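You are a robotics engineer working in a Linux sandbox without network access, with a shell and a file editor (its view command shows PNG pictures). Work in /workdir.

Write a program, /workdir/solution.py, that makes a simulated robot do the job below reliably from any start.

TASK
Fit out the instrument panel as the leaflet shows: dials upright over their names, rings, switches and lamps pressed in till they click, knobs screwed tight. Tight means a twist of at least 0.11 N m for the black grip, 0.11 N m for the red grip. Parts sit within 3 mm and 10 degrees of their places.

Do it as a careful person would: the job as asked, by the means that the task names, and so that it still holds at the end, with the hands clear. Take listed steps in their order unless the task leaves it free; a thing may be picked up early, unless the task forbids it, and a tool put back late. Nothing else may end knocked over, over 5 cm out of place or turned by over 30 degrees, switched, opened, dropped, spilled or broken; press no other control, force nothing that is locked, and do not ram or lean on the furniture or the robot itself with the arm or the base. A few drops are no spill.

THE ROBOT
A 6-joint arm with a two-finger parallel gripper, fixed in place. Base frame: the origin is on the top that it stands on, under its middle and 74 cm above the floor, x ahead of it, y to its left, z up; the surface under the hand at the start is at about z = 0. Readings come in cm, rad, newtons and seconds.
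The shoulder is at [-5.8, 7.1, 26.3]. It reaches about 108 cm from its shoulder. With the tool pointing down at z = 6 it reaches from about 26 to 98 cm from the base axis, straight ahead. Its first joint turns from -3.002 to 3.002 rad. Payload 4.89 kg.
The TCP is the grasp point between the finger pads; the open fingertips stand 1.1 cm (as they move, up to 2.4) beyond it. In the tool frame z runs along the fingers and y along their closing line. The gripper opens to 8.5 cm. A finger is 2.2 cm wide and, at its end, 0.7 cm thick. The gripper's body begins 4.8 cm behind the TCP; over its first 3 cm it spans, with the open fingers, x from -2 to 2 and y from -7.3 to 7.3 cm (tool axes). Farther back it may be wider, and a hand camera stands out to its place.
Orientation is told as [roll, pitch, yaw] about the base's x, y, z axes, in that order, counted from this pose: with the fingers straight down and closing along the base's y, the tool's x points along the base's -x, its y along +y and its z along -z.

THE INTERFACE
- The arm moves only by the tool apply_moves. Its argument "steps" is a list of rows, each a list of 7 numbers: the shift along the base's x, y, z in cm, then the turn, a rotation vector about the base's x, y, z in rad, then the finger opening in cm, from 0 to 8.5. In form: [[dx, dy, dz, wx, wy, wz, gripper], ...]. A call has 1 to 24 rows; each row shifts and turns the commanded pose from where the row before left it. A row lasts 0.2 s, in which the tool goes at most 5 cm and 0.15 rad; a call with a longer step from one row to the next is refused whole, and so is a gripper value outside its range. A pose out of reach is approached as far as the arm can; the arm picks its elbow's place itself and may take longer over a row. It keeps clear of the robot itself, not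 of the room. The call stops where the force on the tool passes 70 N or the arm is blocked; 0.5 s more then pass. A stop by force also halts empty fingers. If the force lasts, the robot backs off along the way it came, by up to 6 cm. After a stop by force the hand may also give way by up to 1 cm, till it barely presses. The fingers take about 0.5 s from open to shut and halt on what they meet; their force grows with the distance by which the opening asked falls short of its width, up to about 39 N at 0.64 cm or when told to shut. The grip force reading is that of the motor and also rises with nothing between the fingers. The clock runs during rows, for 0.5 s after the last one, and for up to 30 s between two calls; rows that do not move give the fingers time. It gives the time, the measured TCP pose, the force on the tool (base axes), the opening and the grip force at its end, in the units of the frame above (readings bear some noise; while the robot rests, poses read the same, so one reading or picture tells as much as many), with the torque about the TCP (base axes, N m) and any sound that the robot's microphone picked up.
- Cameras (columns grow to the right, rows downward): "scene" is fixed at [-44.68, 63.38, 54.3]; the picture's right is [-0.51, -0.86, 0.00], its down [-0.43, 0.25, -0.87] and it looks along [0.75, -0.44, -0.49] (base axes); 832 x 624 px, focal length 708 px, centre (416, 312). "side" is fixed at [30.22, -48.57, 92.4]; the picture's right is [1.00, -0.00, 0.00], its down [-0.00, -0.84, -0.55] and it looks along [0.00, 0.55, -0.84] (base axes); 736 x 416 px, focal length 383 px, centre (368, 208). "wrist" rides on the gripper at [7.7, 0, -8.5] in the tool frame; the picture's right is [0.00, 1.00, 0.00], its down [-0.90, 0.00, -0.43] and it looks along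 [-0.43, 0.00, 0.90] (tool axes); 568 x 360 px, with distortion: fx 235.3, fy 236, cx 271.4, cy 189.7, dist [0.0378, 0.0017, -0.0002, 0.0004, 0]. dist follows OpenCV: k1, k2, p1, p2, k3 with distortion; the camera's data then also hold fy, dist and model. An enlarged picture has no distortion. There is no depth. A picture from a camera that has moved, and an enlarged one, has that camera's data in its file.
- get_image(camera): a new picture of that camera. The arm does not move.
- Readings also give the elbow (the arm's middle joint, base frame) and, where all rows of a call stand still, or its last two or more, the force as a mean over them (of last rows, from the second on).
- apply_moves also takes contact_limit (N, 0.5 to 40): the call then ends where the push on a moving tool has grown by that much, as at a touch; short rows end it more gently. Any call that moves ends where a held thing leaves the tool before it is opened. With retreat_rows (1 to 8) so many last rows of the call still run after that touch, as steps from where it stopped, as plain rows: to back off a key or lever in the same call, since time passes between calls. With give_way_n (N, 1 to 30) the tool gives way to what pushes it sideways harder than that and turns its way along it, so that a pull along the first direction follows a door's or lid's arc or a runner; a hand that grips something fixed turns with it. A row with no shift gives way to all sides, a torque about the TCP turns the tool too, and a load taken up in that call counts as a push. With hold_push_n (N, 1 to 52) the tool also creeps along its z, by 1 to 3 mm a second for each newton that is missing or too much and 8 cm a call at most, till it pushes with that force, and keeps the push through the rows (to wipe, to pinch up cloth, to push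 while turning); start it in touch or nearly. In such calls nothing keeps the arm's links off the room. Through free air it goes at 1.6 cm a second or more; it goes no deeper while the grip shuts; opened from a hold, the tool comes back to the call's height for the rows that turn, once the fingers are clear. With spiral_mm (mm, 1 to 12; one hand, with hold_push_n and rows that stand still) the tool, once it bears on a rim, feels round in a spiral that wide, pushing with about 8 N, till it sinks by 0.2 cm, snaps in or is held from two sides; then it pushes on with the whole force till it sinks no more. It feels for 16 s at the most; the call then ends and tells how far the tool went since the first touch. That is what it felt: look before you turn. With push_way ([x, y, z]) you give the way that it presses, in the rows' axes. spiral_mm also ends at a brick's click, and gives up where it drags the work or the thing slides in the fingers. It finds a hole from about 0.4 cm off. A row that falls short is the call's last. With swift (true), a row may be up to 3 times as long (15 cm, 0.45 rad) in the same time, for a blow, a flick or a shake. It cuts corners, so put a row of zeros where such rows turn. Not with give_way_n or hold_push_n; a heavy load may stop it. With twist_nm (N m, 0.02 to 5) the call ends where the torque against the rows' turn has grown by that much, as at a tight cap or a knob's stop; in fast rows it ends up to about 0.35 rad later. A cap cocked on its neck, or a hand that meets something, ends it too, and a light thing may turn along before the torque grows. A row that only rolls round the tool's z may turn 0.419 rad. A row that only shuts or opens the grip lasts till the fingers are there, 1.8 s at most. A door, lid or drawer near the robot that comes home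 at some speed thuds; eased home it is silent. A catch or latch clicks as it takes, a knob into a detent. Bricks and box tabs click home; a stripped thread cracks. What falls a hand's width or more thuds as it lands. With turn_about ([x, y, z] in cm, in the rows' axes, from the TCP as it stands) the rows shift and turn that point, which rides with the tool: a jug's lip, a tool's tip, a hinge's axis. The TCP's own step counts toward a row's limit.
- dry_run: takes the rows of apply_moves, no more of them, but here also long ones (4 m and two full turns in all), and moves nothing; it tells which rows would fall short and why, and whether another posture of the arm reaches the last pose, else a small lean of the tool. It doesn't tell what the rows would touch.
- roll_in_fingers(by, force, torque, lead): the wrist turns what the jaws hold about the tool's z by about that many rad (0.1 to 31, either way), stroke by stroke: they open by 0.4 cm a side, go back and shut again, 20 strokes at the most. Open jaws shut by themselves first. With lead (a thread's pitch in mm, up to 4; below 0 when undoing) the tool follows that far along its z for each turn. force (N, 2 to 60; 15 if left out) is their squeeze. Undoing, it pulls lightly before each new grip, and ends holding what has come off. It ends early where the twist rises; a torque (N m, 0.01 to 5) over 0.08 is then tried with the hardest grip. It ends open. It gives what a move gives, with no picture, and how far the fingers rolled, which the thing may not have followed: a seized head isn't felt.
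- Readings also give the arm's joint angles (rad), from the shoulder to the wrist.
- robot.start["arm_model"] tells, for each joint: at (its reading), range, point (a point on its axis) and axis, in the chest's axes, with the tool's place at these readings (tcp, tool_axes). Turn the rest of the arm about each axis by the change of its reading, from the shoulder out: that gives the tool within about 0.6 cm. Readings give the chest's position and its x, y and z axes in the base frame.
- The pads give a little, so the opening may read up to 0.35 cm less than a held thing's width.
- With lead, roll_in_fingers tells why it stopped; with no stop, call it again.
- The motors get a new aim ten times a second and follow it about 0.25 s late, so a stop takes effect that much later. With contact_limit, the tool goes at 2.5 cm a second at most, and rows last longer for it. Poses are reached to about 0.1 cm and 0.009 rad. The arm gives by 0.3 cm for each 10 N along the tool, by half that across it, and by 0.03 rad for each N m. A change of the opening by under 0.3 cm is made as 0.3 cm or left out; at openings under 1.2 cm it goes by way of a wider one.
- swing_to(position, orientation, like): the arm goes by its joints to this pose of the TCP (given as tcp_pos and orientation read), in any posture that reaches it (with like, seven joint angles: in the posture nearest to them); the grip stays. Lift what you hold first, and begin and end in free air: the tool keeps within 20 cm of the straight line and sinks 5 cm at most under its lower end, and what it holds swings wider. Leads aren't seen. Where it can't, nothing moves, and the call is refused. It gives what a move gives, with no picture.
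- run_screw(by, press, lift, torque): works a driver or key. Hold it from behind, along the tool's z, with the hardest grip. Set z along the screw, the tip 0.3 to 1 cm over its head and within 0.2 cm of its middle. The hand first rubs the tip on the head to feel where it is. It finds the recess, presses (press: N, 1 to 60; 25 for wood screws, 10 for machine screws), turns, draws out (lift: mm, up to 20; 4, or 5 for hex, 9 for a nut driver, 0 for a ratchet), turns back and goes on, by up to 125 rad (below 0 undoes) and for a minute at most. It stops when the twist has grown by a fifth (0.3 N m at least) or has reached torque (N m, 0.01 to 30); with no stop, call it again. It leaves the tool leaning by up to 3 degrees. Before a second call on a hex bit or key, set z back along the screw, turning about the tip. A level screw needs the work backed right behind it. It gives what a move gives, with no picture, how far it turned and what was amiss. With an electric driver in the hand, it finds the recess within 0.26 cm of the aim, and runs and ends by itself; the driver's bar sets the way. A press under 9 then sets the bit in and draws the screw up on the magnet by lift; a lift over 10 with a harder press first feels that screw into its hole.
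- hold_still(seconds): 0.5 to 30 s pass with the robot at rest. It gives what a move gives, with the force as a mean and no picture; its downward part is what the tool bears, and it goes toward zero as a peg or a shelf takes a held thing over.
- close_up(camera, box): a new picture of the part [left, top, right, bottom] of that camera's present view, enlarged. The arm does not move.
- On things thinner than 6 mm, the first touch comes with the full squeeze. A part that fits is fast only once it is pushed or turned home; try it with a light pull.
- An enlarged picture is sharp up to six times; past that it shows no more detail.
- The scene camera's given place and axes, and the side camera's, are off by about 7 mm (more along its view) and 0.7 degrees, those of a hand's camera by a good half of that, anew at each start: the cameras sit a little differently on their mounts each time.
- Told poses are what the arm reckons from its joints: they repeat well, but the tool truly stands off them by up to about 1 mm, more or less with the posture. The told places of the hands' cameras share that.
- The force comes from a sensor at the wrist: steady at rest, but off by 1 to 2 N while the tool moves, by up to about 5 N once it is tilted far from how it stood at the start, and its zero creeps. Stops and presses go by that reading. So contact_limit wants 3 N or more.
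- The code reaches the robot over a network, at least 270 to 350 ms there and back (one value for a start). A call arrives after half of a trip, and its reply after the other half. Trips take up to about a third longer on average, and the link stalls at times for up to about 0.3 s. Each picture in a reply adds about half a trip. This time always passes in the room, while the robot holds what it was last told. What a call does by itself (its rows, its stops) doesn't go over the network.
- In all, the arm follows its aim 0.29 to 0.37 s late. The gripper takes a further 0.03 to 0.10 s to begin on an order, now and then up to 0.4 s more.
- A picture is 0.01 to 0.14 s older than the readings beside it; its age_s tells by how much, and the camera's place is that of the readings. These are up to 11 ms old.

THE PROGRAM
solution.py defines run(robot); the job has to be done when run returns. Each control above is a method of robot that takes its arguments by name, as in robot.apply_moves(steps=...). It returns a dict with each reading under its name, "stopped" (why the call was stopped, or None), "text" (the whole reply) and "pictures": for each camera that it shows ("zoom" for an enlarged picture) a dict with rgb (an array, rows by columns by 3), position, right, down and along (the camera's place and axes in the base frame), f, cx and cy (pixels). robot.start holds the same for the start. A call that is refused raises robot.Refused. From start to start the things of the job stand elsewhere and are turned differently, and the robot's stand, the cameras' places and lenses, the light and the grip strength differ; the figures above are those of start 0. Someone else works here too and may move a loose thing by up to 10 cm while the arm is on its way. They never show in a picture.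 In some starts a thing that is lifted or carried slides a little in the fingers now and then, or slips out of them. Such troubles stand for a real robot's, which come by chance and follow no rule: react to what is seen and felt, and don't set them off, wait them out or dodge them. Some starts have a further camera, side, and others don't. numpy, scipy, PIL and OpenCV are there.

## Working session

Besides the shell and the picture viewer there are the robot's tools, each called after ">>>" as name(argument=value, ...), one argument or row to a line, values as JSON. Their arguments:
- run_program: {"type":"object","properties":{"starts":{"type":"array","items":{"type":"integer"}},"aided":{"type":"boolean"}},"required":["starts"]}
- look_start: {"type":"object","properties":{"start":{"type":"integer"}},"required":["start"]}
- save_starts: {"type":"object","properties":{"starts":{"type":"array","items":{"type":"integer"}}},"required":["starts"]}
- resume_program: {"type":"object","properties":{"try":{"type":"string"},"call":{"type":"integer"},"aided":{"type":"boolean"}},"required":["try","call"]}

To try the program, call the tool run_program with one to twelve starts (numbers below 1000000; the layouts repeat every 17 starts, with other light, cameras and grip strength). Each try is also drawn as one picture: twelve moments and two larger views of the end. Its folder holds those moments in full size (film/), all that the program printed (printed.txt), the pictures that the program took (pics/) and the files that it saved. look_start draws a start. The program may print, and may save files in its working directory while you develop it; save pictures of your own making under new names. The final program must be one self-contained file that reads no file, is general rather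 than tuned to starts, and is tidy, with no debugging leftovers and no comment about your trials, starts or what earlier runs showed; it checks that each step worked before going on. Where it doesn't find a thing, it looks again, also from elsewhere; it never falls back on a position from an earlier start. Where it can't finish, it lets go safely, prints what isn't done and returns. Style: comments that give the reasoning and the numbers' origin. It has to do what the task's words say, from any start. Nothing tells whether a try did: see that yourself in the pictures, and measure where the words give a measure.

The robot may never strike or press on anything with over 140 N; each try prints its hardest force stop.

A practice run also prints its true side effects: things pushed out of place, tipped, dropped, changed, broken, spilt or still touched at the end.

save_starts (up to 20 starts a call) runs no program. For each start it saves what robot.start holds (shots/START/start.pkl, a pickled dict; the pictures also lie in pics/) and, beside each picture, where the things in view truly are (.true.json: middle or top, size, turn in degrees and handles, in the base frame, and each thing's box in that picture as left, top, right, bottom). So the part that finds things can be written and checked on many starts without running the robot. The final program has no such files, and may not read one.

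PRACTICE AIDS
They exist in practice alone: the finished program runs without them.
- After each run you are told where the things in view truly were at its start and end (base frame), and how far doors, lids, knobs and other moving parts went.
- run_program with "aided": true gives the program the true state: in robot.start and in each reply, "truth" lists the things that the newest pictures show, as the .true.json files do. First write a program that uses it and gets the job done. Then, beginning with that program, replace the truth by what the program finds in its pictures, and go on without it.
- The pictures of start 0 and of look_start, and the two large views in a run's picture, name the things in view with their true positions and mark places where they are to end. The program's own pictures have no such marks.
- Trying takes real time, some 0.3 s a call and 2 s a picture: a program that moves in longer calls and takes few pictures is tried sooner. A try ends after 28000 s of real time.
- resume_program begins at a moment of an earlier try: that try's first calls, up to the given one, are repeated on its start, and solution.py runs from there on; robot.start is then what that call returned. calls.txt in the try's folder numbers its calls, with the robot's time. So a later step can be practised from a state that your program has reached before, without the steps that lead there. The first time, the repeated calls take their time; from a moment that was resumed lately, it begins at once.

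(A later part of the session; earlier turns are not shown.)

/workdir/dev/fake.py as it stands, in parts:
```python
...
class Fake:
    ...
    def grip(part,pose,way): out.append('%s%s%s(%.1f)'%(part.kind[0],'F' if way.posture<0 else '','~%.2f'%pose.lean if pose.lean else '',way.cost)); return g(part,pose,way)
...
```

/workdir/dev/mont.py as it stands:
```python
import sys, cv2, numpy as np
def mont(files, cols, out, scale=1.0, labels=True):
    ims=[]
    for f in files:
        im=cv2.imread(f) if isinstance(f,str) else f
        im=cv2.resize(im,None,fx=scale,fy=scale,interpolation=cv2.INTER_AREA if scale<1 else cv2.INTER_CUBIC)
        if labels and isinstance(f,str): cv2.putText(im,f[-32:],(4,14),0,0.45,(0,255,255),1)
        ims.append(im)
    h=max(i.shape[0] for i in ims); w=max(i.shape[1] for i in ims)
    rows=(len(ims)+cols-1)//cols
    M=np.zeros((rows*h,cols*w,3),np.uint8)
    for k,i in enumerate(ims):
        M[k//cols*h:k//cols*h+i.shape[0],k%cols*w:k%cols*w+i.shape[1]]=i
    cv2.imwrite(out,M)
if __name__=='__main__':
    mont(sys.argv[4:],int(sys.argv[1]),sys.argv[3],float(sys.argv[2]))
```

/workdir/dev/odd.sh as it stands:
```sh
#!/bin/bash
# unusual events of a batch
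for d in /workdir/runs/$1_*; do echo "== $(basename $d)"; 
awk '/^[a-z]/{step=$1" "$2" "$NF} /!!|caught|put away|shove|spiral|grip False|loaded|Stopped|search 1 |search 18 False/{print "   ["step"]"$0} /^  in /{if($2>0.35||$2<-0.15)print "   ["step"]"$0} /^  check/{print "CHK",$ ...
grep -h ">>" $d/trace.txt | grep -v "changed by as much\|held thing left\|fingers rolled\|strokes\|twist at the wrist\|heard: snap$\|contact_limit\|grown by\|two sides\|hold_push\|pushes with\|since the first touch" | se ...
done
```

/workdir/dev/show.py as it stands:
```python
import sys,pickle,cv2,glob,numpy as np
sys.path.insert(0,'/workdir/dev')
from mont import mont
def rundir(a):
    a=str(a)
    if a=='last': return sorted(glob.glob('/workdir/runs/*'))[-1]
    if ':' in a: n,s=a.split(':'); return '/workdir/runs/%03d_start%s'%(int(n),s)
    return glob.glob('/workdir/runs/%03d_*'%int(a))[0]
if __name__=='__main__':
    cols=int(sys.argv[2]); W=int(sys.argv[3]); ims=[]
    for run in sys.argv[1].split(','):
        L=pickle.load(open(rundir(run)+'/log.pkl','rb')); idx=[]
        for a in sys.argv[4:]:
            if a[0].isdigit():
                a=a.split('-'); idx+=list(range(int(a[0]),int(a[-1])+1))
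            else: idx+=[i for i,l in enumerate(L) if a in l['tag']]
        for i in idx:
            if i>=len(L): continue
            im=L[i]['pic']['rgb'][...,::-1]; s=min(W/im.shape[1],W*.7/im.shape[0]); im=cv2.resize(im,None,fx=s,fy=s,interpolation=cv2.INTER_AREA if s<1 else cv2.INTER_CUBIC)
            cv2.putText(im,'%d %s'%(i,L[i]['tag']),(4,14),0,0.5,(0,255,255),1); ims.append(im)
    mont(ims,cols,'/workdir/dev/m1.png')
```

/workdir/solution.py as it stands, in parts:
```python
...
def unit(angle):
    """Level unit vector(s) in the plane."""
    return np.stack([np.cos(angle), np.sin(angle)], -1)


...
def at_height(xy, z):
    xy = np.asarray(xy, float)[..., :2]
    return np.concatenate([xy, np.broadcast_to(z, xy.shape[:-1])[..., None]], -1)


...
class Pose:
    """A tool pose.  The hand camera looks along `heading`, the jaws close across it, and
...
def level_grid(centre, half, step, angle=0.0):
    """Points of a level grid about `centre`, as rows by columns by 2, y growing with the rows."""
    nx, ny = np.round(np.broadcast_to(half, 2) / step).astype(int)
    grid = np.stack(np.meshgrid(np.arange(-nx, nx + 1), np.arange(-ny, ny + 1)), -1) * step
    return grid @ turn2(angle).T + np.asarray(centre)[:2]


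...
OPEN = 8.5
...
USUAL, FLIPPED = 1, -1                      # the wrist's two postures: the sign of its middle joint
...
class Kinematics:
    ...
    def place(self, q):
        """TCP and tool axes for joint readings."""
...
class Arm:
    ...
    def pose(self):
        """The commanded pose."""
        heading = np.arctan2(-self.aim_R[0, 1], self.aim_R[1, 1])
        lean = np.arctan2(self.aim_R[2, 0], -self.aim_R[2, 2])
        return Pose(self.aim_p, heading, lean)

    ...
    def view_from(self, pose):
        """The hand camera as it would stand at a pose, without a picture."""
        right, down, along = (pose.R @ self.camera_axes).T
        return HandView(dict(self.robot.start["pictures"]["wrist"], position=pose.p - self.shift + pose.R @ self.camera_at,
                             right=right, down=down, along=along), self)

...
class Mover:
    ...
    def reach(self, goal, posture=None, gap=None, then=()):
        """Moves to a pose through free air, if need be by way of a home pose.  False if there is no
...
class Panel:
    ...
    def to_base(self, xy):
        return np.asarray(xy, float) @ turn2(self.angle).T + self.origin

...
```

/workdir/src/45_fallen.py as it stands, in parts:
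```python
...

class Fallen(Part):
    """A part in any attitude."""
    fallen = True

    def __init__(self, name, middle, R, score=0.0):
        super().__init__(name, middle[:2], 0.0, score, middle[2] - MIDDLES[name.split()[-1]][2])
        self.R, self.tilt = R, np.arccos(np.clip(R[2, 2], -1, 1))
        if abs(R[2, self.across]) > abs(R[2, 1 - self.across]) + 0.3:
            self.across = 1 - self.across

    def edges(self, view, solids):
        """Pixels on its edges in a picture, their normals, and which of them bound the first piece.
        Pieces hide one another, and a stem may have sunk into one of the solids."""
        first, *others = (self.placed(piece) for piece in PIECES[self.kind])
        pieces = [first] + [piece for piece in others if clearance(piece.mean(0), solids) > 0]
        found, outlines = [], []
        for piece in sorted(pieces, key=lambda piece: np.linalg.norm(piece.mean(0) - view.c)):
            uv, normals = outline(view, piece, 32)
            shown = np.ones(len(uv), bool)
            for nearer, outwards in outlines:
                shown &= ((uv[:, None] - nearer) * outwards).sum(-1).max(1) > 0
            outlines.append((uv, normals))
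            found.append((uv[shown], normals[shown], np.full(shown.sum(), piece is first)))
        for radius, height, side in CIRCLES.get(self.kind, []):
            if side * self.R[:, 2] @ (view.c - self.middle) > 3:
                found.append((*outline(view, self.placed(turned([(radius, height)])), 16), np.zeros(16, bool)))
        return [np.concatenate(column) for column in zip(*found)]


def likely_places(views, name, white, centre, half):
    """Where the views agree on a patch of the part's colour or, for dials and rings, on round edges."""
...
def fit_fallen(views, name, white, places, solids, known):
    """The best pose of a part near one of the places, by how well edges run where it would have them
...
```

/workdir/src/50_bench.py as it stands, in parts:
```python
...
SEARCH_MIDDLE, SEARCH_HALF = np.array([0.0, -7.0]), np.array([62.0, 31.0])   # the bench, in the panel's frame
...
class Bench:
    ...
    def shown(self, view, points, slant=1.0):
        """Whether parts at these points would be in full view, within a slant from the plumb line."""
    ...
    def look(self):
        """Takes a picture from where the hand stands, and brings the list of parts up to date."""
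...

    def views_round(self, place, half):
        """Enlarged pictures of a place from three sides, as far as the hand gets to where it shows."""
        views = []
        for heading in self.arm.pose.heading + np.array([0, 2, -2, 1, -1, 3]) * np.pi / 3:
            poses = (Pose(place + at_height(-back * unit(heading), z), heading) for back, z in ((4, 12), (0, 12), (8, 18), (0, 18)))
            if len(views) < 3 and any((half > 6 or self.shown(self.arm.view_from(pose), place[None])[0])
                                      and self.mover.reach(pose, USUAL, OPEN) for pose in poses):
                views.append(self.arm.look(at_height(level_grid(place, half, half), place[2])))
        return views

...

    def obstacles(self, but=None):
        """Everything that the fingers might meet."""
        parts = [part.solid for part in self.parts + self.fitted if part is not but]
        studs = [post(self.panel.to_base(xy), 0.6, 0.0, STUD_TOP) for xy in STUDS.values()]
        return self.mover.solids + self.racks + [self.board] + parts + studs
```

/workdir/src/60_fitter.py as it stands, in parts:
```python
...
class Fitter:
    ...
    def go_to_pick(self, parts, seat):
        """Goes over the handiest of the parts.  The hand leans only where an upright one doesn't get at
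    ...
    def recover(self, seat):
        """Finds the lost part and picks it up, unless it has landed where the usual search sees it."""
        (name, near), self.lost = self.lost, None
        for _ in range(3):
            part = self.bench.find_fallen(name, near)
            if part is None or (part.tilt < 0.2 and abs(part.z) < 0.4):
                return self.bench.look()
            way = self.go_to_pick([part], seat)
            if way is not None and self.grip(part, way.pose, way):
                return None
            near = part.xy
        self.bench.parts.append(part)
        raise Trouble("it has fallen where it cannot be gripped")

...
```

>>> run_program(
  starts=[7004,7005,7006,7007,7008,7009,7010,7011,7012,7013],
  aided=true,
)

```text
start 7004: the program ran to its end; ended at 1513 s after 647 calls; force stops 0; side effects: none; picture: runs/035_start7004/film.png
truly, at the start (base frame, cm): fuel gauge middle [17.8, 33.2, 1.7], turned -15.0 degrees; speed gauge middle [6.8, 28.2, 1.7], turned -63.0 degrees; horizon gauge middle [7.6, 44.9, 1.7], turned -54.0 degrees; altitude gauge middle [-6.5, 31.5, 1.7], turned 14.0 degrees; engine gauge middle [0.2, 38.3, 1.7], turned -49.0 degrees; starter key middle [60.5, 1.0, 2.6], turned -45.0 degrees; bezel ring middle [29.4, -10.7, 0.8], turned -30.0 degrees; bezel ring middle [46.8, -11.3, 0.8], turned -19.0 degrees; bezel ring middle [52.5, -21.3, 0.8], turned -76.0 degrees; bezel ring middle [47.0, 1.6, 0.8], turned -44.0 degrees; bezel ring middle [54.9, -5.8, 0.8], turned -30.0 degrees; toggle middle [12.0, 49.5, 2.6], turned -45.0 degrees; toggle middle [15.2, 46.3, 2.6], turned -45.0 degrees; toggle middle [18.4, 43.1, 2.6], turned -45.0 degrees; red lens middle [63.6,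 -2.1, 2.4], turned -45.0 degrees; green lens middle [57.3, 4.2, 2.4], turned -45.0 degrees
truly, at the end (base frame, cm): fuel gauge middle [21.2, 26.5, 3.5], turned -44.0 degrees; speed gauge middle [29.5, 26.4, 3.5], turned -45.0 degrees; horizon gauge middle [35.9, 21.7, 3.5], turned -45.0 degrees; altitude gauge middle [40.5, 15.3, 3.5], turned -44.0 degrees; engine gauge middle [40.6, 7.1, 3.5], turned -45.0 degrees; starter key middle [30.8, 16.6, 4.9], turned -45.0 degrees; bezel ring middle [40.6, 7.1, 4.8], turned 15.0 degrees; bezel ring middle [35.9, 21.7, 4.8], turned -5.0 degrees; bezel ring middle [40.5, 15.3, 4.8], turned -1.0 degrees; bezel ring middle [21.2, 26.4, 4.8], turned 46.0 degrees; bezel ring middle [29.5, 26.4, 4.8], turned 60.0 degrees; toggle middle [24.0, 16.3, 4.5], turned -45.0 degrees; toggle middle [27.2, 13.1, 4.5], turned -45.0 degrees; toggle middle [30.4, 9.9, 4.5], turned -45.0 degrees; red lens middle [27.6, 19.8, 4.3], turned -45.0 degrees; green lens middle [33.9, 13.4, 4.3], turned -60.0 degrees
The panel is fitted out.

start 7005: the program ran to its end; ended at 1651 s after 688 calls; force stops 0; side effects: none; picture: runs/035_start7005/film.png
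truly, at the start (base frame, cm): fuel gauge middle [39.7, 31.5, 1.7], turned -77.0 degrees; speed gauge middle [18.2, 21.8, 1.7], turned -89.0 degrees; horizon gauge middle [34.3, 42.6, 1.7], turned -80.0 degrees; altitude gauge middle [16.7, 51.8, 1.7], turned -14.0 degrees; engine gauge middle [12.7, 38.9, 1.7], turned -82.0 degrees; starter key middle [43.5, -22.0, 2.6], turned -90.0 degrees; bezel ring middle [19.2, -3.7, 0.8], turned -75.0 degrees; bezel ring middle [22.0, -18.1, 0.8], turned -111.0 degrees; bezel ring middle [13.8, -28.8, 0.8], turned -97.0 degrees; bezel ring middle [35.2, -14.0, 0.8], turned -81.0 degrees; bezel ring middle [26.8, -27.9, 0.8], turned -81.0 degrees; toggle middle [43.5, 46.5, 2.6], turned -90.0 degrees; toggle middle [43.5, 42.0, 2.6], turned -90.0 degrees; toggle middle [43.5, 37.5, 2.6], turned -90.0 degrees; red lens middle [43.5, -26.5, 2.4], turned -90.0 degrees; green lens middle [43.5, -17.5, 2.4], turned -90.0 degrees
truly, at the end (base frame, cm): fuel gauge middle [33.7, 23.7, 3.5], turned -89.0 degrees; speed gauge middle [39.5, 17.8, 3.5], turned -90.0 degrees; horizon gauge middle [40.7, 10.0, 3.5], turned -90.0 degrees; altitude gauge middle [39.5, 2.1, 3.5], turned -90.0 degrees; engine gauge middle [33.7, -3.8, 3.5], turned -90.0 degrees; starter key middle [33.5, 10.0, 4.9], turned -90.0 degrees; bezel ring middle [33.7, -3.7, 4.8], turned -75.0 degrees; bezel ring middle [40.7, 10.0, 4.8], turned -21.0 degrees; bezel ring middle [39.5, 2.2, 4.8], turned 46.0 degrees; bezel ring middle [33.7, 23.7, 4.8], turned -21.0 degrees; bezel ring middle [39.5, 17.8, 4.8], turned 9.0 degrees; toggle middle [28.5, 14.5, 4.5], turned -91.0 degrees; toggle middle [28.5, 5.5, 4.5], turned -90.0 degrees; toggle middle [28.5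, 10.0, 4.5], turned -90.0 degrees; red lens middle [33.5, 14.5, 4.3], turned 15.0 degrees; green lens middle [33.5, 5.5, 4.3], turned -60.0 degrees
The panel is fitted out.

start 7006: the program ran to its end; ended at 1501 s after 658 calls; force stops 0; side effects: none; picture: runs/035_start7006/film.png
truly, at the start (base frame, cm): fuel gauge middle [25.8, 36.4, 1.7], turned -45.0 degrees; speed gauge middle [16.3, 32.5, 1.7], turned -53.0 degrees; horizon gauge middle [8.9, 28.0, 1.7], turned -22.0 degrees; engine gauge middle [6.9, 43.1, 1.7], turned -68.0 degrees; starter key middle [60.5, 1.0, 2.6], turned -45.0 degrees; bezel ring middle [39.3, -7.5, 0.8], turned -44.0 degrees; bezel ring middle [46.8, -10.9, 0.8], turned -50.0 degrees; bezel ring middle [53.8, -16.7, 0.8], turned -38.0 degrees; bezel ring middle [47.4, 4.7, 0.8], turned -54.0 degrees; bezel ring middle [52.6, -4.2, 0.8], turned -18.0 degrees; toggle middle [12.0, 49.5, 2.6], turned -45.0 degrees; toggle middle [15.2, 46.3, 2.6], turned -45.0 degrees; toggle middle [18.4, 43.1, 2.6], turned -45.0 degrees; red lens middle [63.6, -2.1, 2.4], turned -45.0 degrees; green lens middle [57.3, 4.2, 2.4], turned -45.0 degrees; black grip middle [63.6, -13.4, 0.9], turned -16.0 degrees
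truly, at the end (base frame, cm): fuel gauge middle [21.2, 26.5, 3.5], turned -49.0 degrees; speed gauge middle [29.6, 26.4, 3.5], turned -45.0 degrees; horizon gauge middle [35.9, 21.7, 3.5], turned -46.0 degrees; altitude gauge middle [40.5, 15.3, 3.5], turned -44.0 degrees; engine gauge middle [40.6, 7.0, 3.5], turned -45.0 degrees; starter key middle [30.8, 16.6, 4.9], turned -45.0 degrees; bezel ring middle [40.6, 7.1, 4.8], turned -14.0 degrees; bezel ring middle [35.9, 21.7, 4.8], turned -50.0 degrees; bezel ring middle [40.5, 15.3, 4.8], turned -23.0 degrees; bezel ring middle [21.2, 26.4, 4.8], turned -37.0 degrees; bezel ring middle [29.5, 26.4, 4.8], turned 57.0 degrees; toggle middle [24.0, 16.3, 4.5], turned -45.0 degrees; toggle middle [30.4, 9.9, 4.5], turned -45.0 degrees; toggle middle [27.2, 13.1, 4.5], turned -45.0 degrees; red lens middle [27.6, 19.8, 4.3], turned -45.0 degrees; green lens middle [33.9, 13.4, 4.3], turned -60.0 degrees
The panel is fitted out.

start 7007: the program ran to its end; ended at 1628 s after 726 calls; force stops 0; side effects: none; picture: runs/035_start7007/film.png
truly, at the start (base frame, cm): fuel gauge middle [76.3, -28.9, 1.7], turned -153.0 degrees; speed gauge middle [77.0, -11.8, 1.7], turned 164.0 degrees; horizon gauge middle [85.3, -29.4, 1.7], turned 155.0 degrees; altitude gauge middle [98.4, -18.5, 1.7], turned -101.0 degrees; engine gauge middle [89.6, -11.5, 1.7], turned 170.0 degrees; starter key middle [23.0, -38.5, 2.6], turned 180.0 degrees; bezel ring middle [42.2, -8.5, 0.8], turned 145.0 degrees; bezel ring middle [25.2, -10.0, 0.8], turned -148.0 degrees; bezel ring middle [24.8, -20.5, 0.8], turned -143.0 degrees; bezel ring middle [31.0, -30.2, 0.8], turned -175.0 degrees; bezel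 ring middle [18.0, -30.9, 0.8], turned 159.0 degrees; toggle middle [91.5, -38.5, 2.6], turned 180.0 degrees; toggle middle [87.0, -38.5, 2.6], turned 180.0 degrees; toggle middle [82.5, -38.5, 2.6], turned 180.0 degrees; red lens middle [18.5, -38.5, 2.4], turned 180.0 degrees; green lens middle [27.5, -38.5, 2.4], turned 180.0 degrees
truly, at the end (base frame, cm): fuel gauge middle [68.7, -28.7, 3.5], turned -180.0 degrees; speed gauge middle [62.9, -34.5, 3.5], turned 180.0 degrees; horizon gauge middle [55.0, -35.8, 3.5], turned 179.0 degrees; altitude gauge middle [47.2, -34.5, 3.5], turned -180.0 degrees; engine gauge middle [41.3, -28.7, 3.5], turned 180.0 degrees; starter key middle [55.0, -28.5, 4.9], turned -180.0 degrees; bezel ring middle [62.8, -34.5, 4.8], turned 175.0 degrees; bezel ring middle [41.3, -28.7, 4.8], turned -104.0 degrees; bezel ring middle [47.2, -34.5, 4.8], turned -98.0 degrees; bezel ring middle [68.7, -28.7, 4.8], turned 171.0 degrees; bezel ring middle [55.0, -35.7, 4.8], turned -157.0 degrees; toggle middle [50.5, -23.5, 4.5], turned 180.0 degrees; toggle middle [55.0, -23.5, 4.5], turned 180.0 degrees; toggle middle [59.5, -23.5, 4.5], turned -180.0 degrees; red lens middle [59.5, -28.5, 4.3], turned -105.0 degrees; green lens middle [50.5, -28.5, 4.3], turned -120.0 degrees
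The panel is fitted out.

start 7008: the program ran to its end; ended at 1541 s after 658 calls; force stops 0; side effects: none; picture: runs/035_start7008/film.png
truly, at the start (base frame, cm): fuel gauge middle [40.7, 28.3, 1.7], turned -62.0 degrees; speed gauge middle [32.0, 35.2, 1.7], turned -160.0 degrees; horizon gauge middle [33.6, 46.3, 1.7], turned -88.0 degrees; altitude gauge middle [25.4, 53.2, 1.7], turned -13.0 degrees; engine gauge middle [15.7, 42.0, 1.7], turned -115.0 degrees; starter key middle [43.5, -22.0, 2.6], turned -90.0 degrees; bezel ring middle [22.3, -12.5, 0.8], turned -72.0 degrees; bezel ring middle [17.7, -22.5, 0.8], turned -86.0 degrees; bezel ring middle [19.3, -34.6, 0.8], turned -91.0 degrees; bezel ring middle [35.6, -14.6, 0.8], turned -106.0 degrees; bezel ring middle [27.1, -21.5, 0.8], turned -68.0 degrees; toggle middle [43.5, 46.5, 2.6], turned -90.0 degrees; toggle middle [43.5, 42.0, 2.6], turned -90.0 degrees; toggle middle [43.5, 37.5, 2.6], turned -90.0 degrees; red lens middle [43.5, -26.5, 2.4], turned -90.0 degrees; green lens middle [43.5, -17.5, 2.4], turned -90.0 degrees
truly, at the end (base frame, cm): fuel gauge middle [33.7, 23.7, 3.5], turned -90.0 degrees; speed gauge middle [39.6, 17.8, 3.5], turned -90.0 degrees; horizon gauge middle [40.7, 10.1, 3.5], turned -86.0 degrees; altitude gauge middle [39.6, 2.2, 3.5], turned -90.0 degrees; engine gauge middle [33.7, -3.7, 3.5], turned -90.0 degrees; starter key middle [33.5, 10.0, 4.9], turned -90.0 degrees; bezel ring middle [40.7, 10.0, 4.8], turned 63.0 degrees; bezel ring middle [33.7, -3.7, 4.8], turned -86.0 degrees; bezel ring middle [39.5, 2.2, 4.8], turned -16.0 degrees; bezel ring middle [33.7, 23.7, 4.8], turned -76.0 degrees; bezel ring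 middle [39.5, 17.8, 4.8], turned 22.0 degrees; toggle middle [28.5, 14.5, 4.5], turned -90.0 degrees; toggle middle [28.5, 5.5, 4.5], turned -90.0 degrees; toggle middle [28.5, 10.0, 4.5], turned -90.0 degrees; red lens middle [33.5, 14.5, 4.3], turned -45.0 degrees; green lens middle [33.5, 5.5, 4.3], turned -60.0 degrees
The panel is fitted out.

start 7009: the program ran to its end; ended at 1473 s after 640 calls; force stops 0; side effects: none; picture: runs/035_start7009/film.png
truly, at the start (base frame, cm): fuel gauge middle [37.5, 30.8, 1.7], turned -77.0 degrees; speed gauge middle [15.8, 29.3, 1.7], turned -161.0 degrees; horizon gauge middle [36.9, 40.3, 1.7], turned -89.0 degrees; altitude gauge middle [21.4, 52.2, 1.7], turned -4.0 degrees; engine gauge middle [18.0, 38.5, 1.7], turned -121.0 degrees; starter key middle [43.5, -22.0, 2.6], turned -90.0 degrees; bezel ring middle [18.7, -14.2, 0.8], turned -107.0 degrees; bezel ring middle [24.8, -23.5, 0.8], turned -112.0 degrees; bezel ring middle [24.8, -35.7, 0.8], turned -122.0 degrees; bezel ring middle [33.2, -13.1, 0.8], turned -105.0 degrees; bezel ring middle [35.4, -26.2, 0.8], turned -104.0 degrees; toggle middle [43.5, 46.5, 2.6], turned -90.0 degrees; toggle middle [43.5, 42.0, 2.6], turned -90.0 degrees; toggle middle [43.5, 37.5, 2.6], turned -90.0 degrees; red lens middle [43.5, -26.5, 2.4], turned -90.0 degrees; green lens middle [43.5, -17.5, 2.4], turned -90.0 degrees
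truly, at the end (base frame, cm): fuel gauge middle [33.7, 23.7, 3.5], turned -89.0 degrees; speed gauge middle [39.5, 17.8, 3.5], turned -90.0 degrees; horizon gauge middle [40.7, 10.0, 3.5], turned -90.0 degrees; altitude gauge middle [39.5, 2.2, 3.5], turned -90.0 degrees; engine gauge middle [33.7, -3.7, 3.5], turned -89.0 degrees; starter key middle [33.5, 10.0, 4.9], turned -90.0 degrees; bezel ring middle [33.7, -3.7, 4.8], turned -107.0 degrees; bezel ring middle [40.7, 10.0, 4.8], turned -22.0 degrees; bezel ring middle [39.5, 2.2, 4.8], turned -2.0 degrees; bezel ring middle [39.5, 17.8, 4.8], turned -1.0 degrees; bezel ring middle [33.7, 23.7, 4.8], turned 0.0 degrees; toggle middle [28.5, 14.5, 4.5], turned -90.0 degrees; toggle middle [28.5, 5.5, 4.5], turned -90.0 degrees; toggle middle [28.5, 10.0, 4.5], turned -90.0 degrees; red lens middle [33.5, 14.5, 4.3], turned 15.0 degrees; green lens middle [33.5, 5.5, 4.3], turned -60.0 degrees
The panel is fitted out.

start 7010: the program ran to its end; ended at 1432 s after 656 calls; force stops 0; side effects: none; picture: runs/035_start7010/film.png
truly, at the start (base frame, cm): fuel gauge middle [43.3, 19.5, 1.7], turned -54.0 degrees; speed gauge middle [20.5, 19.5, 1.7], turned -141.0 degrees; horizon gauge middle [35.3, 26.7, 1.7], turned -88.0 degrees; altitude gauge middle [12.0, 36.1, 1.7], turned -64.0 degrees; engine gauge middle [24.7, 28.1, 1.7], turned -92.0 degrees; starter key middle [43.5, -32.0, 2.6], turned -90.0 degrees; bezel ring middle [16.8, -12.3, 0.8], turned -92.0 degrees; bezel ring middle [19.5, -22.3, 0.8], turned -56.0 degrees; bezel ring middle [12.6, -34.1, 0.8], turned -93.0 degrees; bezel ring middle [43.9, -17.3, 0.8], turned -99.0 degrees; bezel ring middle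 [35.1, -34.8, 0.8], turned -53.0 degrees; toggle middle [43.5, 36.5, 2.6], turned -90.0 degrees; toggle middle [43.5, 32.0, 2.6], turned -90.0 degrees; toggle middle [43.5, 27.5, 2.6], turned -90.0 degrees; red lens middle [43.5, -36.5, 2.4], turned -90.0 degrees; green lens middle [43.5, -27.5, 2.4], turned -90.0 degrees
truly, at the end (base frame, cm): fuel gauge middle [33.7, 13.7, 3.5], turned -89.0 degrees; speed gauge middle [39.5, 7.7, 3.5], turned -89.0 degrees; horizon gauge middle [40.7, 0.1, 3.5], turned -90.0 degrees; altitude gauge middle [39.5, -7.8, 3.5], turned -90.0 degrees; engine gauge middle [33.7, -13.7, 3.5], turned -89.0 degrees; starter key middle [33.5, 0.0, 4.9], turned -90.0 degrees; bezel ring middle [33.7, -13.7, 4.8], turned -63.0 degrees; bezel ring middle [40.7, 0.0, 4.8], turned 64.0 degrees; bezel ring middle [39.5, -7.8, 4.8], turned -33.0 degrees; bezel ring middle [39.5, 7.8, 4.8], turned -39.0 degrees; bezel ring middle [33.7, 13.7, 4.8], turned -53.0 degrees; toggle middle [28.5, 0.0, 4.5], turned -90.0 degrees; toggle middle [28.5, -4.5, 4.5], turned -90.0 degrees; toggle middle [28.5, 4.5, 4.5], turned -90.0 degrees; red lens middle [33.5, 4.5, 4.3], turned -90.0 degrees; green lens middle [33.5, -4.5, 4.3], turned -45.0 degrees
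The panel is fitted out.

start 7011: the program ran to its end; ended at 1548 s after 671 calls; force stops 0; side effects: none; picture: runs/035_start7011/film.png
truly, at the start (base frame, cm): fuel gauge middle [25.4, 35.5, 1.7], turned -33.0 degrees; speed gauge middle [10.5, 31.1, 1.7], turned -50.0 degrees; horizon gauge middle [7.5, 40.2, 1.7], turned -56.0 degrees; altitude gauge middle [-10.0, 34.3, 1.7], turned -2.0 degrees; engine gauge middle [0.9, 32.8, 1.7], turned -48.0 degrees; starter key middle [60.5, 1.1, 2.6], turned -45.0 degrees; bezel ring middle [34.1, -6.7, 0.8], turned -53.0 degrees; bezel ring middle [42.4, -11.2, 0.8], turned -27.0 degrees; bezel ring middle [50.2, -24.9, 0.8], turned -28.0 degrees; bezel ring middle [47.1, 1.1, 0.8], turned -44.0 degrees; bezel ring middle [58.9, -6.5, 0.8], turned -59.0 degrees; toggle middle [12.0, 49.5, 2.6], turned -45.0 degrees; toggle middle [15.2, 46.3, 2.6], turned -45.0 degrees; toggle middle [18.4, 43.1, 2.6], turned -45.0 degrees; red lens middle [63.6, -2.1, 2.4], turned -45.0 degrees; green lens middle [57.3, 4.2, 2.4], turned -45.0 degrees
truly, at the end (base frame, cm): fuel gauge middle [21.2, 26.4, 3.5], turned -44.0 degrees; speed gauge middle [29.5, 26.4, 3.5], turned -45.0 degrees; horizon gauge middle [35.8, 21.8, 3.5], turned -45.0 degrees; altitude gauge middle [40.5, 15.4, 3.5], turned -45.0 degrees; engine gauge middle [40.6, 7.1, 3.5], turned -45.0 degrees; starter key middle [30.8, 16.6, 4.9], turned -45.0 degrees; bezel ring middle [40.6, 7.1, 4.8], turned 7.0 degrees; bezel ring middle [35.9, 21.7, 4.8], turned 63.0 degrees; bezel ring middle [40.5, 15.3, 4.8], turned 62.0 degrees; bezel ring middle [21.2, 26.4, 4.8], turned 46.0 degrees; bezel ring middle [29.5,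 26.4, 4.8], turned -45.0 degrees; toggle middle [24.0, 16.3, 4.5], turned -45.0 degrees; toggle middle [30.4, 9.9, 4.5], turned -45.0 degrees; toggle middle [27.2, 13.1, 4.5], turned -45.0 degrees; red lens middle [27.6, 19.8, 4.3], turned -45.0 degrees; green lens middle [33.9, 13.4, 4.3], turned -60.0 degrees
The panel is fitted out.

start 7012: the program ran to its end; ended at 1576 s after 686 calls; force stops 0; side effects: none; picture: runs/035_start7012/film.png
truly, at the start (base frame, cm): fuel gauge middle [14.4, 34.5, 1.7], turned 2.0 degrees; speed gauge middle [4.2, 18.8, 1.7], turned -105.0 degrees; horizon gauge middle [9.0, 26.5, 1.7], turned -36.0 degrees; altitude gauge middle [-12.1, 33.2, 1.7], turned 26.0 degrees; engine gauge middle [1.3, 35.0, 1.7], turned -65.0 degrees; starter key middle [60.5, 1.0, 2.6], turned -45.0 degrees; bezel ring middle [40.2, -8.5, 0.8], turned -65.0 degrees; bezel ring middle [45.8, -15.7, 0.8], turned -10.0 degrees; bezel ring middle [55.6, -22.1, 0.8], turned -64.0 degrees; bezel ring middle [49.6, 6.5, 0.8], turned -62.0 degrees; bezel ring middle [54.6, -10.1, 0.8], turned -41.0 degrees; toggle middle [12.0, 49.5, 2.6], turned -45.0 degrees; toggle middle [15.2, 46.3, 2.6], turned -45.0 degrees; toggle middle [18.4, 43.1, 2.6], turned -45.0 degrees; red lens middle [63.6, -2.1, 2.4], turned -45.0 degrees; green lens middle [57.3, 4.2, 2.4], turned -45.0 degrees
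truly, at the end (base frame, cm): fuel gauge middle [21.2, 26.4, 3.5], turned -45.0 degrees; speed gauge middle [29.5, 26.4, 3.5], turned -45.0 degrees; horizon gauge middle [35.8, 21.7, 3.5], turned -45.0 degrees; altitude gauge middle [40.5, 15.4, 3.5], turned -45.0 degrees; engine gauge middle [40.6, 7.1, 3.5], turned -45.0 degrees; starter key middle [30.8, 16.6, 4.9], turned -45.0 degrees; bezel ring middle [35.9, 21.7, 4.8], turned -65.0 degrees; bezel ring middle [40.6, 7.1, 4.8], turned 35.0 degrees; bezel ring middle [40.5, 15.3, 4.8], turned -19.0 degrees; bezel ring middle [21.2, 26.4, 4.8], turned -61.0 degrees; bezel ring middle [29.5, 26.4, 4.8], turned 48.0 degrees; toggle middle [24.0, 16.3, 4.5], turned -45.0 degrees; toggle middle [27.2, 13.1, 4.5], turned -45.0 degrees; toggle middle [30.4, 9.9, 4.5], turned -45.0 degrees; red lens middle [27.6, 19.8, 4.3], turned -60.0 degrees; green lens middle [33.9, 13.4, 4.3], turned -60.0 degrees
The panel is fitted out.

start 7013: the program ran to its end; ended at 1367 s after 599 calls; force stops 0; side effects: none; picture: runs/035_start7013/film.png
truly, at the start (base frame, cm): fuel gauge middle [18.6, 34.1, 1.7], turned -23.0 degrees; speed gauge middle [0.8, 15.8, 1.7], turned -50.0 degrees; horizon gauge middle [7.3, 23.7, 1.7], turned -49.0 degrees; altitude gauge middle [-9.1, 42.8, 1.7], turned 34.0 degrees; engine gauge middle [6.2, 36.3, 1.7], turned -65.0 degrees; starter key middle [60.5, 1.1, 2.6], turned -45.0 degrees; bezel ring middle [32.8, -9.0, 0.8], turned -65.0 degrees; bezel ring middle [41.5, -20.6, 0.8], turned -16.0 degrees; bezel ring middle [48.3, -13.9, 0.8], turned -43.0 degrees; bezel ring middle [47.1, 3.7, 0.8], turned -80.0 degrees; bezel ring middle [42.5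, -5.0, 0.8], turned -44.0 degrees; toggle middle [12.0, 49.5, 2.6], turned -45.0 degrees; toggle middle [15.2, 46.3, 2.6], turned -45.0 degrees; toggle middle [18.4, 43.1, 2.6], turned -45.0 degrees; red lens middle [63.6, -2.1, 2.4], turned -45.0 degrees; green lens middle [57.3, 4.2, 2.4], turned -45.0 degrees
truly, at the end (base frame, cm): fuel gauge middle [21.2, 26.4, 3.5], turned -45.0 degrees; speed gauge middle [29.5, 26.4, 3.5], turned -45.0 degrees; horizon gauge middle [35.9, 21.7, 3.5], turned -45.0 degrees; altitude gauge middle [40.5, 15.3, 3.5], turned -42.0 degrees; engine gauge middle [40.6, 7.0, 3.5], turned -45.0 degrees; starter key middle [30.7, 16.7, 4.9], turned -45.0 degrees; bezel ring middle [40.5, 15.3, 4.8], turned 22.0 degrees; bezel ring middle [40.6, 7.1, 4.8], turned 14.0 degrees; bezel ring middle [35.9, 21.7, 4.8], turned 47.0 degrees; bezel ring middle [29.5, 26.4, 4.8], turned -4.0 degrees; bezel ring middle [21.2, 26.4, 4.8], turned 1.0 degrees; toggle middle [27.2, 13.1, 4.5], turned -45.0 degrees; toggle middle [30.4, 9.9, 4.5], turned -45.0 degrees; toggle middle [24.0, 16.3, 4.5], turned -45.0 degrees; red lens middle [27.6, 19.8, 4.3], turned 0.0 degrees; green lens middle [33.9, 13.4, 4.3], turned -45.0 degrees
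The panel is fitted out.
```

```bash
cd /workdir; dev/odd.sh 035 2>&1 | uniq | head -70; grep -h "rolled" runs/035_*/short.txt | grep stopped | cut -c1-110 | sed 's/[0-9.]\+/N/g' | sort | uniq -c
```

```text
== 035_start7004
   [altitude gauge #141]  shove from z 6.69
   [altitude gauge #141]  spiral from z 6.69
   [altitude gauge #141]  caught True
   [altitude gauge #141]  in 0.48 [-0.05 -0.1 ]  
   [toggle 759.0 #408]  put away 1.67
   [black knob #556]  shove from z 9.51
   [red knob #590]  shove from z 9.36
   [starter key #618]  shove from z 8.95
   [starter key #618]  spiral from z 8.95
== 035_start7005
   [bezel ring #273]  !! fit the way was cut short
   [bezel ring #273]  put away 4.51
   [toggle 771.6 #403]  shove from z 7.85
   [toggle 771.6 #403]  spiral from z 7.22
   [red knob #604]  put away 2.65
      1     >> heard: thud
== 035_start7006
   [fuel gauge #60]  grip False lean 0.0 posture 1 gap 6.12
   [bezel ring #202]  shove from z 8.31
   [bezel ring #202]  spiral from z 7.84
   [black knob #554]  put away 2.64
== 035_start7007
   [engine gauge #161]  !! grip it was lost in lifting
   [engine gauge #161]  !! fit it was lost in lifting
   [engine gauge #161]  put away 3.81
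   [black knob #551]  put away 2.64
   [black knob #551]  !! put_away the way was cut short
   [black knob #551]  !! fit the way was cut short
   [black knob #551]  put away 1.65
   [black knob #569]  shove from z 9.37
   [black knob #569]  spiral from z 9.35
   [red knob #618]  put away 2.64
   [starter key #664]  !! grip it was lost in lifting
   [starter key #664]  !! fit it was lost in lifting
   [starter key #664]  put away 0.0
      1     >> heard: thud
== 035_start7008
   [horizon gauge #102]  shove from z 6.66
   [horizon gauge #102]  spiral from z 6.65
   [horizon gauge #102]  caught True
   [horizon gauge #102]  in 0.53 [0.05 0.13]  
   [horizon gauge #102]  !! fit it sits askew
   [horizon gauge #130]  shove from z 7.98
   [horizon gauge #130]  spiral from z 7.15
   [red lens #482]  in 0.38 [-0.03  0.02]  
   [black knob #545]  shove from z 9.39
   [red knob #572]  put away 2.65
   [red knob #572]  shove from z 9.43
== 035_start7009
   [fuel gauge #53]  grip False lean 0.0 posture 1 gap 6.12
   [black knob #530]  shove from z 9.41
   [red knob #558]  put away 2.6
== 035_start7010
   [toggle 614.0 #364]  swing True loaded
   [red knob #568]  put away 2.6
== 035_start7011
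   [black knob #514]  put away 2.56
   [black knob #514]  grip False lean 0.0 posture -1 gap 3.88
   [black knob #514]  put away 2.64
== 035_start7012
   [altitude gauge #138]  shove from z 7.09
   [engine gauge #164]  put away 4.81
   [toggle 755.6 #413]  put away 1.68
   [toggle 855.2 #465]  shove from z 7.83
   [black knob #559]  put away 2.65
   [starter key #656]  shove from z 8.93
   [starter key #656]  spiral from z 8.93
== 035_start7013
   [red lens #454]  shove from z 7.50
     20   rolled (N, 'stopped: the twist at the wrist rose to the torque asked for') N
```

View /workdir/runs/035_start7006/film.png

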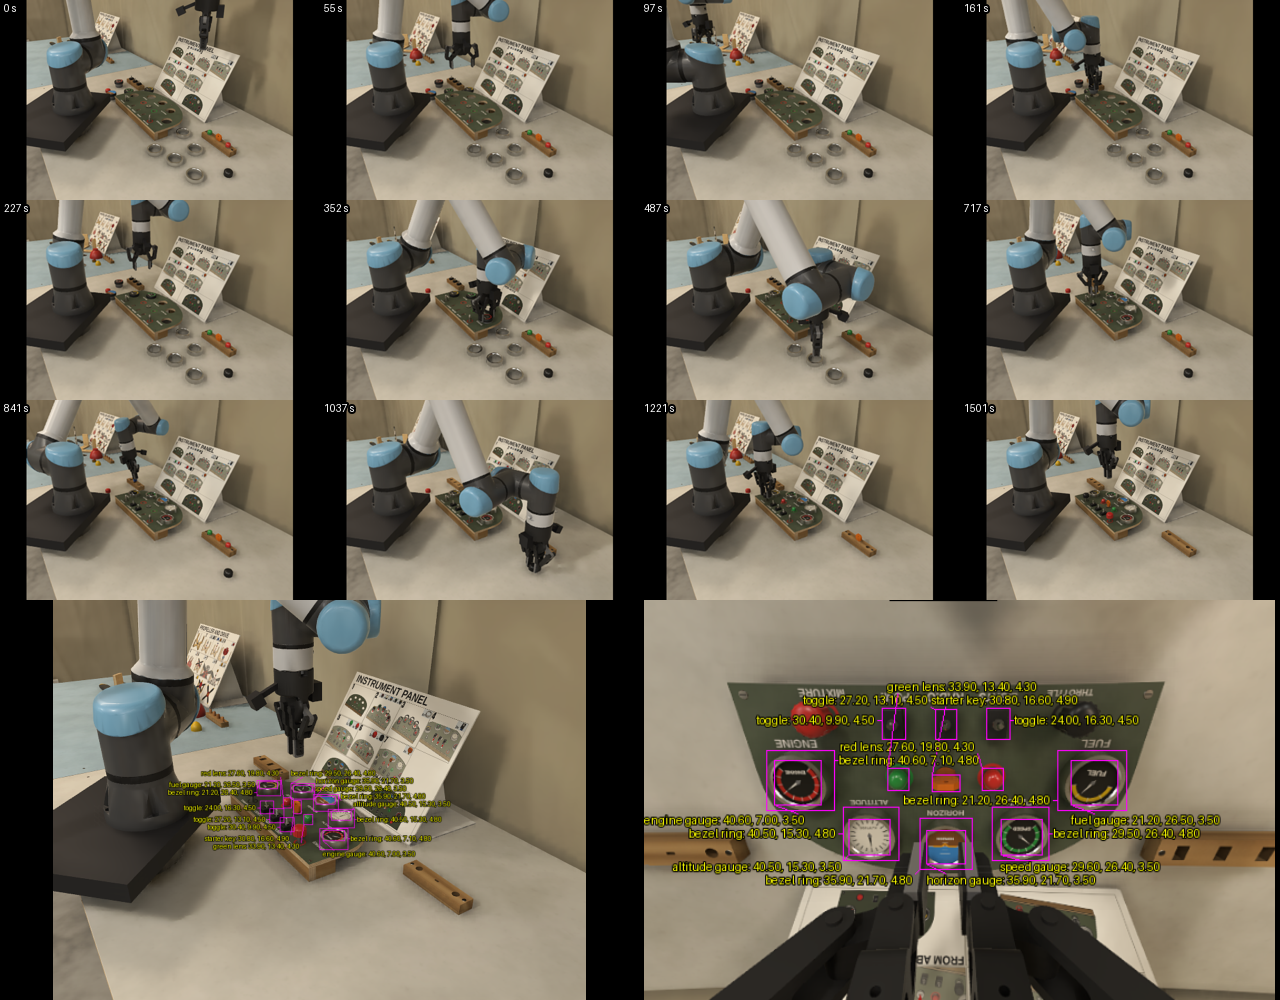

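```bash
cd /workdir; for s in 7005 7007; do echo == $s; grep -n -A7 "!!" runs/035_start$s/short.txt | cut -c1-150 | uniq | head -48; done; python3 -m pyflakes solution.py 2>&1 | head; cat src/*.py | awk '{ if (length($0)>120) n++; if (length($0)>130) m++ } END {print n, m}'; cat dev/prod.py | head -40
```

```text
== 7005
51:  !! fit the way was cut short
52-  put away 4.51
53-bezel ring 529.3 -1 #290
54-  swing True 
55-  fallen bezel ring 39 3 14 [ 32.  -17.1   0.8] tilt 2 score 0.46 true ([31.7, -17.6, 0.8], 0)
56-  fallen bezel ring 42 3 2 [ 32.3 -17.2   0.8] tilt 177 score 0.42 true ([31.7, -17.6, 0.8], 0)
57-  fallen bezel ring 45 3 14 [ 32.2 -17.4   0.8] tilt 3 score 0.49 true ([31.7, -17.6, 0.8], 0)
58-  fallen bezel ring 48 3 2 [ 31.7 -17.6   0.7] tilt 0 score 0.70 true ([31.7, -17.6, 0.8], 0)
== 7007
24:  !! grip it was lost in lifting
25:  !! fit it was lost in lifting
26-  put away 3.81
27-engine gauge 319.3 1 #177
28-  fallen engine gauge 31 3 9 [ 92.2 -11.5   1.7] tilt 0 score 0.68 true ([92.1, -11.4, 1.7], 0)
29-  fallen engine gauge 34 3 2 [ 92.2 -11.4   1.7] tilt 1 score 0.67 true ([92.1, -11.4, 1.7], 0)
30-  seen engine gauge [0. 0.] -0.0 0.90
31-  in 0.00 [ 0.01 -0.01]  
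32-  check engine gauge [0.05 0.  ] -0.3 0.97
--
88:  !! put_away the way was cut short
89:  !! fit the way was cut short
90-  put away 1.65
91-black knob 1003.7 1 #569
92-  fallen black knob 70 3 14 [ 14.6 -31.4   1. ] tilt 1 score 0.73 true []
93-  fallen black knob 73 3 2 [ 14.6 -31.4   0.9] tilt 0 score 0.71 true []
94-  seen black knob [ 0.   -0.02] 0.0 0.67
95-  shove from z 9.37
96-  spiral from z 9.35
--
112:  !! grip it was lost in lifting
113:  !! fit it was lost in lifting
114-  put away 0.0
115-starter key 1529.7 1 #679
116-  fallen starter key 85 3 13 [ 23.  -38.6   3.2] tilt 3 score 0.66 true ([23.0, -38.5, 2.6], 0)
117-  fallen starter key 88 3 2 [ 23.1 -38.6   3.3] tilt 1 score 0.77 true ([23.0, -38.5, 2.6], 0)
118-  seen starter key [0.04 0.06] -4.0 0.91
119-  in -0.01 [0.04 0.01]  
120-  check starter key [0. 0.] 0.0 0.98
python3.13: No module named pyflakes
43 12
import sys,glob,pickle
sys.path.insert(0,'/workdir/dev')
for _f in sorted(glob.glob('/workdir/src/*.py')): exec(compile(open(_f).read(),_f,'exec'))
from mont import mont
from show import rundir
def log(n): return pickle.load(open(rundir(str(n))+'/log.pkl','rb'))
def lview(l):
    v=HandView.__new__(HandView); View.__init__(v,l['pic']); v.tool_p=l.get('tool_p'); v.tool_R=l.get('tool_R'); v.gap=l.get('gap'); v.shift=np.zeros(3)
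    v.told_c,v.told_R=v.c,v.R
    if 'c' in l: v.c,v.R=l['c'],l['R']
    elif l.get('err') is not None: v.c=v.c+v.R@l['err'][:3]; v.R=v.R@Rotation.from_rotvec(l['err'][3:]).as_matrix()
    return v
def dortho(v,c,ang,z,hw,hh,res):
    xs=np.arange(-hw,hw+1e-6,res); ys=np.arange(hh,-hh-1e-6,-res)
    P=np.stack(np.meshgrid(xs,ys),-1)@turn2(ang).T+np.asarray(c)[:2]
    return np.clip(sample(v.rgb,v.project(at_height(P,z))),0,255).astype(np.uint8)[...,::-1].copy()

def extra(n): return pickle.load(open(rundir(str(n))+'/extra.pkl','rb'))
def white_of(L): return np.median([bench_colour(l['pic']['rgb'][::4,::4].astype(float)) for l in L if l['tag']=='look_around'],axis=0)
def draw_part(im,v,p,col=(0,255,255),rise=0):
    uv,_=outline(v,p.points+[0,0,rise],40)
    for q in uv: cv2.circle(im,tuple(np.round(q*16).astype(int).tolist()),12,col,-1,cv2.LINE_AA,4)
```

```bash
cd /workdir; python3 - <<'EOF'
import re
def sub(f,a,b):
    s=open(f).read(); assert s.count(a)==1,(f,a,s.count(a)); open(f,'w').write(s.replace(a,b))
sub('src/60_fitter.py','''            if part is None or (part.tilt < 0.2 and abs(part.z) < 0.4):
                return self.bench.look()
            way = self.go_to_pick([part], seat)
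            if way is not None and self.grip(part, way.pose, way):
                return None
''','''            if part is None or (part.tilt < 0.2 and abs(part.z) < 0.4):
                self.bench.look()
                return
            way = self.go_to_pick([part], seat)
            if way is not None and self.grip(part, way.pose, way):
                return
''')
s=open('src/50_bench.py').read()
a=s.index('    def views_round'); b=s.index('    def obstacles')
s=s[:a]+'''    def views_round(self, place, half, unhidden):
        """Enlarged pictures of a square from three sides, as far as the hand gets there; if `unhidden`,
        only from where its middle shows."""
        views = []
        for heading in self.arm.pose.heading + np.array([0, 2, -2, 1, -1, 3]) * np.pi / 3:
            poses = [Pose(place + at_height(-back * unit(heading), z), heading)
                     for back, z in ((4, 12), (0, 12), (8, 18), (0, 18))]
            poses = (pose for pose in poses if not unhidden or self.shown(self.arm.view_from(pose), place[None])[0])
            if len(views) < 3 and any(self.mover.reach(pose, USUAL, OPEN) for pose in poses):
                views.append(self.arm.look(at_height(level_grid(place, half, half), place[2])))
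        return views

    def find_fallen(self, name, near):
        """Looks for a part that may lie any way up, from a place outwards; None if it isn't found.
        What looks like it in wide pictures is checked in close ones."""
        def best(place, half, count, unhidden):
            views = self.views_round(place, half + 1, unhidden)
            places = likely_places(views, name, self.white, place, half)[:count] if len(views) > 1 else []
            if not places:
                return None
            return fit_fallen(views, name, self.white, places, self.obstacles(), self.parts + self.fitted)

        centres = self.panel.to_base(level_grid(SEARCH_MIDDLE, (48, 16), 16.0).reshape(-1, 2))
        for centre in [near] + sorted(centres, key=lambda centre: np.linalg.norm(centre - near))[:9]:
            part = best(at_height(centre, 2.5), 11.0, 14, False)
            if part is not None and part.score > FALLEN_MAYBE:
                part = best(part.middle, 3.5, 2, True)
                if part is not None and part.score > FALLEN_SURE:
                    return part
        return None

'''+s[b:]
open('src/50_bench.py','w').write(s)
sub('src/45_fallen.py','''

class Fallen(Part):''','''# A part's fit scores 0.43 to 0.8 in close pictures, less in wide ones; look-alikes score up to 0.42.
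FALLEN_MAYBE, FALLEN_SURE = 0.3, 0.42


class Fallen(Part):''')
EOF
sed -n 1,14p src/45_fallen.py; cat src/*.py > solution.py; python3 -c "import solution"; cd dev; timeout 500 python3 fake.py 1 2>&1 | tail -3
```

```text
# --- A part that has fallen: it may lie any way up, on anything ------------------------------

# Circles on its top (+1) or underside (-1), as radius, height and side: they tell which way up it is.
CIRCLES = {"gauge": [(2.23, GAUGE_FACE, 1), (2.05, 0.0, -1)], "knob": [(0.3, 0.0, -1)],
           "ring": [(2.61, RING_TOP, 1), (2.24, RING_TOP, 1), (2.11, 1.28, 1), (2.45, 0.0, -1), (2.77, 0.0, -1)]}
# A part's fit scores 0.43 to 0.8 in close pictures, less in wide ones; look-alikes score up to 0.42.
FALLEN_MAYBE, FALLEN_SURE = 0.3, 0.42


class Fallen(Part):
    """A part in any attitude."""
    fallen = True
1 7s swings 5 t 602 g(0.2) sw gF(0.5) gF(0.1) gF(0.1) gF(0.2) rF(0.1) rF(0.1) rF(0.2) rF(0.2) rF~-0.35(3.5) tF~0.20(3.9) sw t~0.20(5.1) t~0.20(3.7) l(0.1) sw lF(0.5) kF(0.1) sw k(4.8) DOWN sw kF(0.5) kF(0.1)
```

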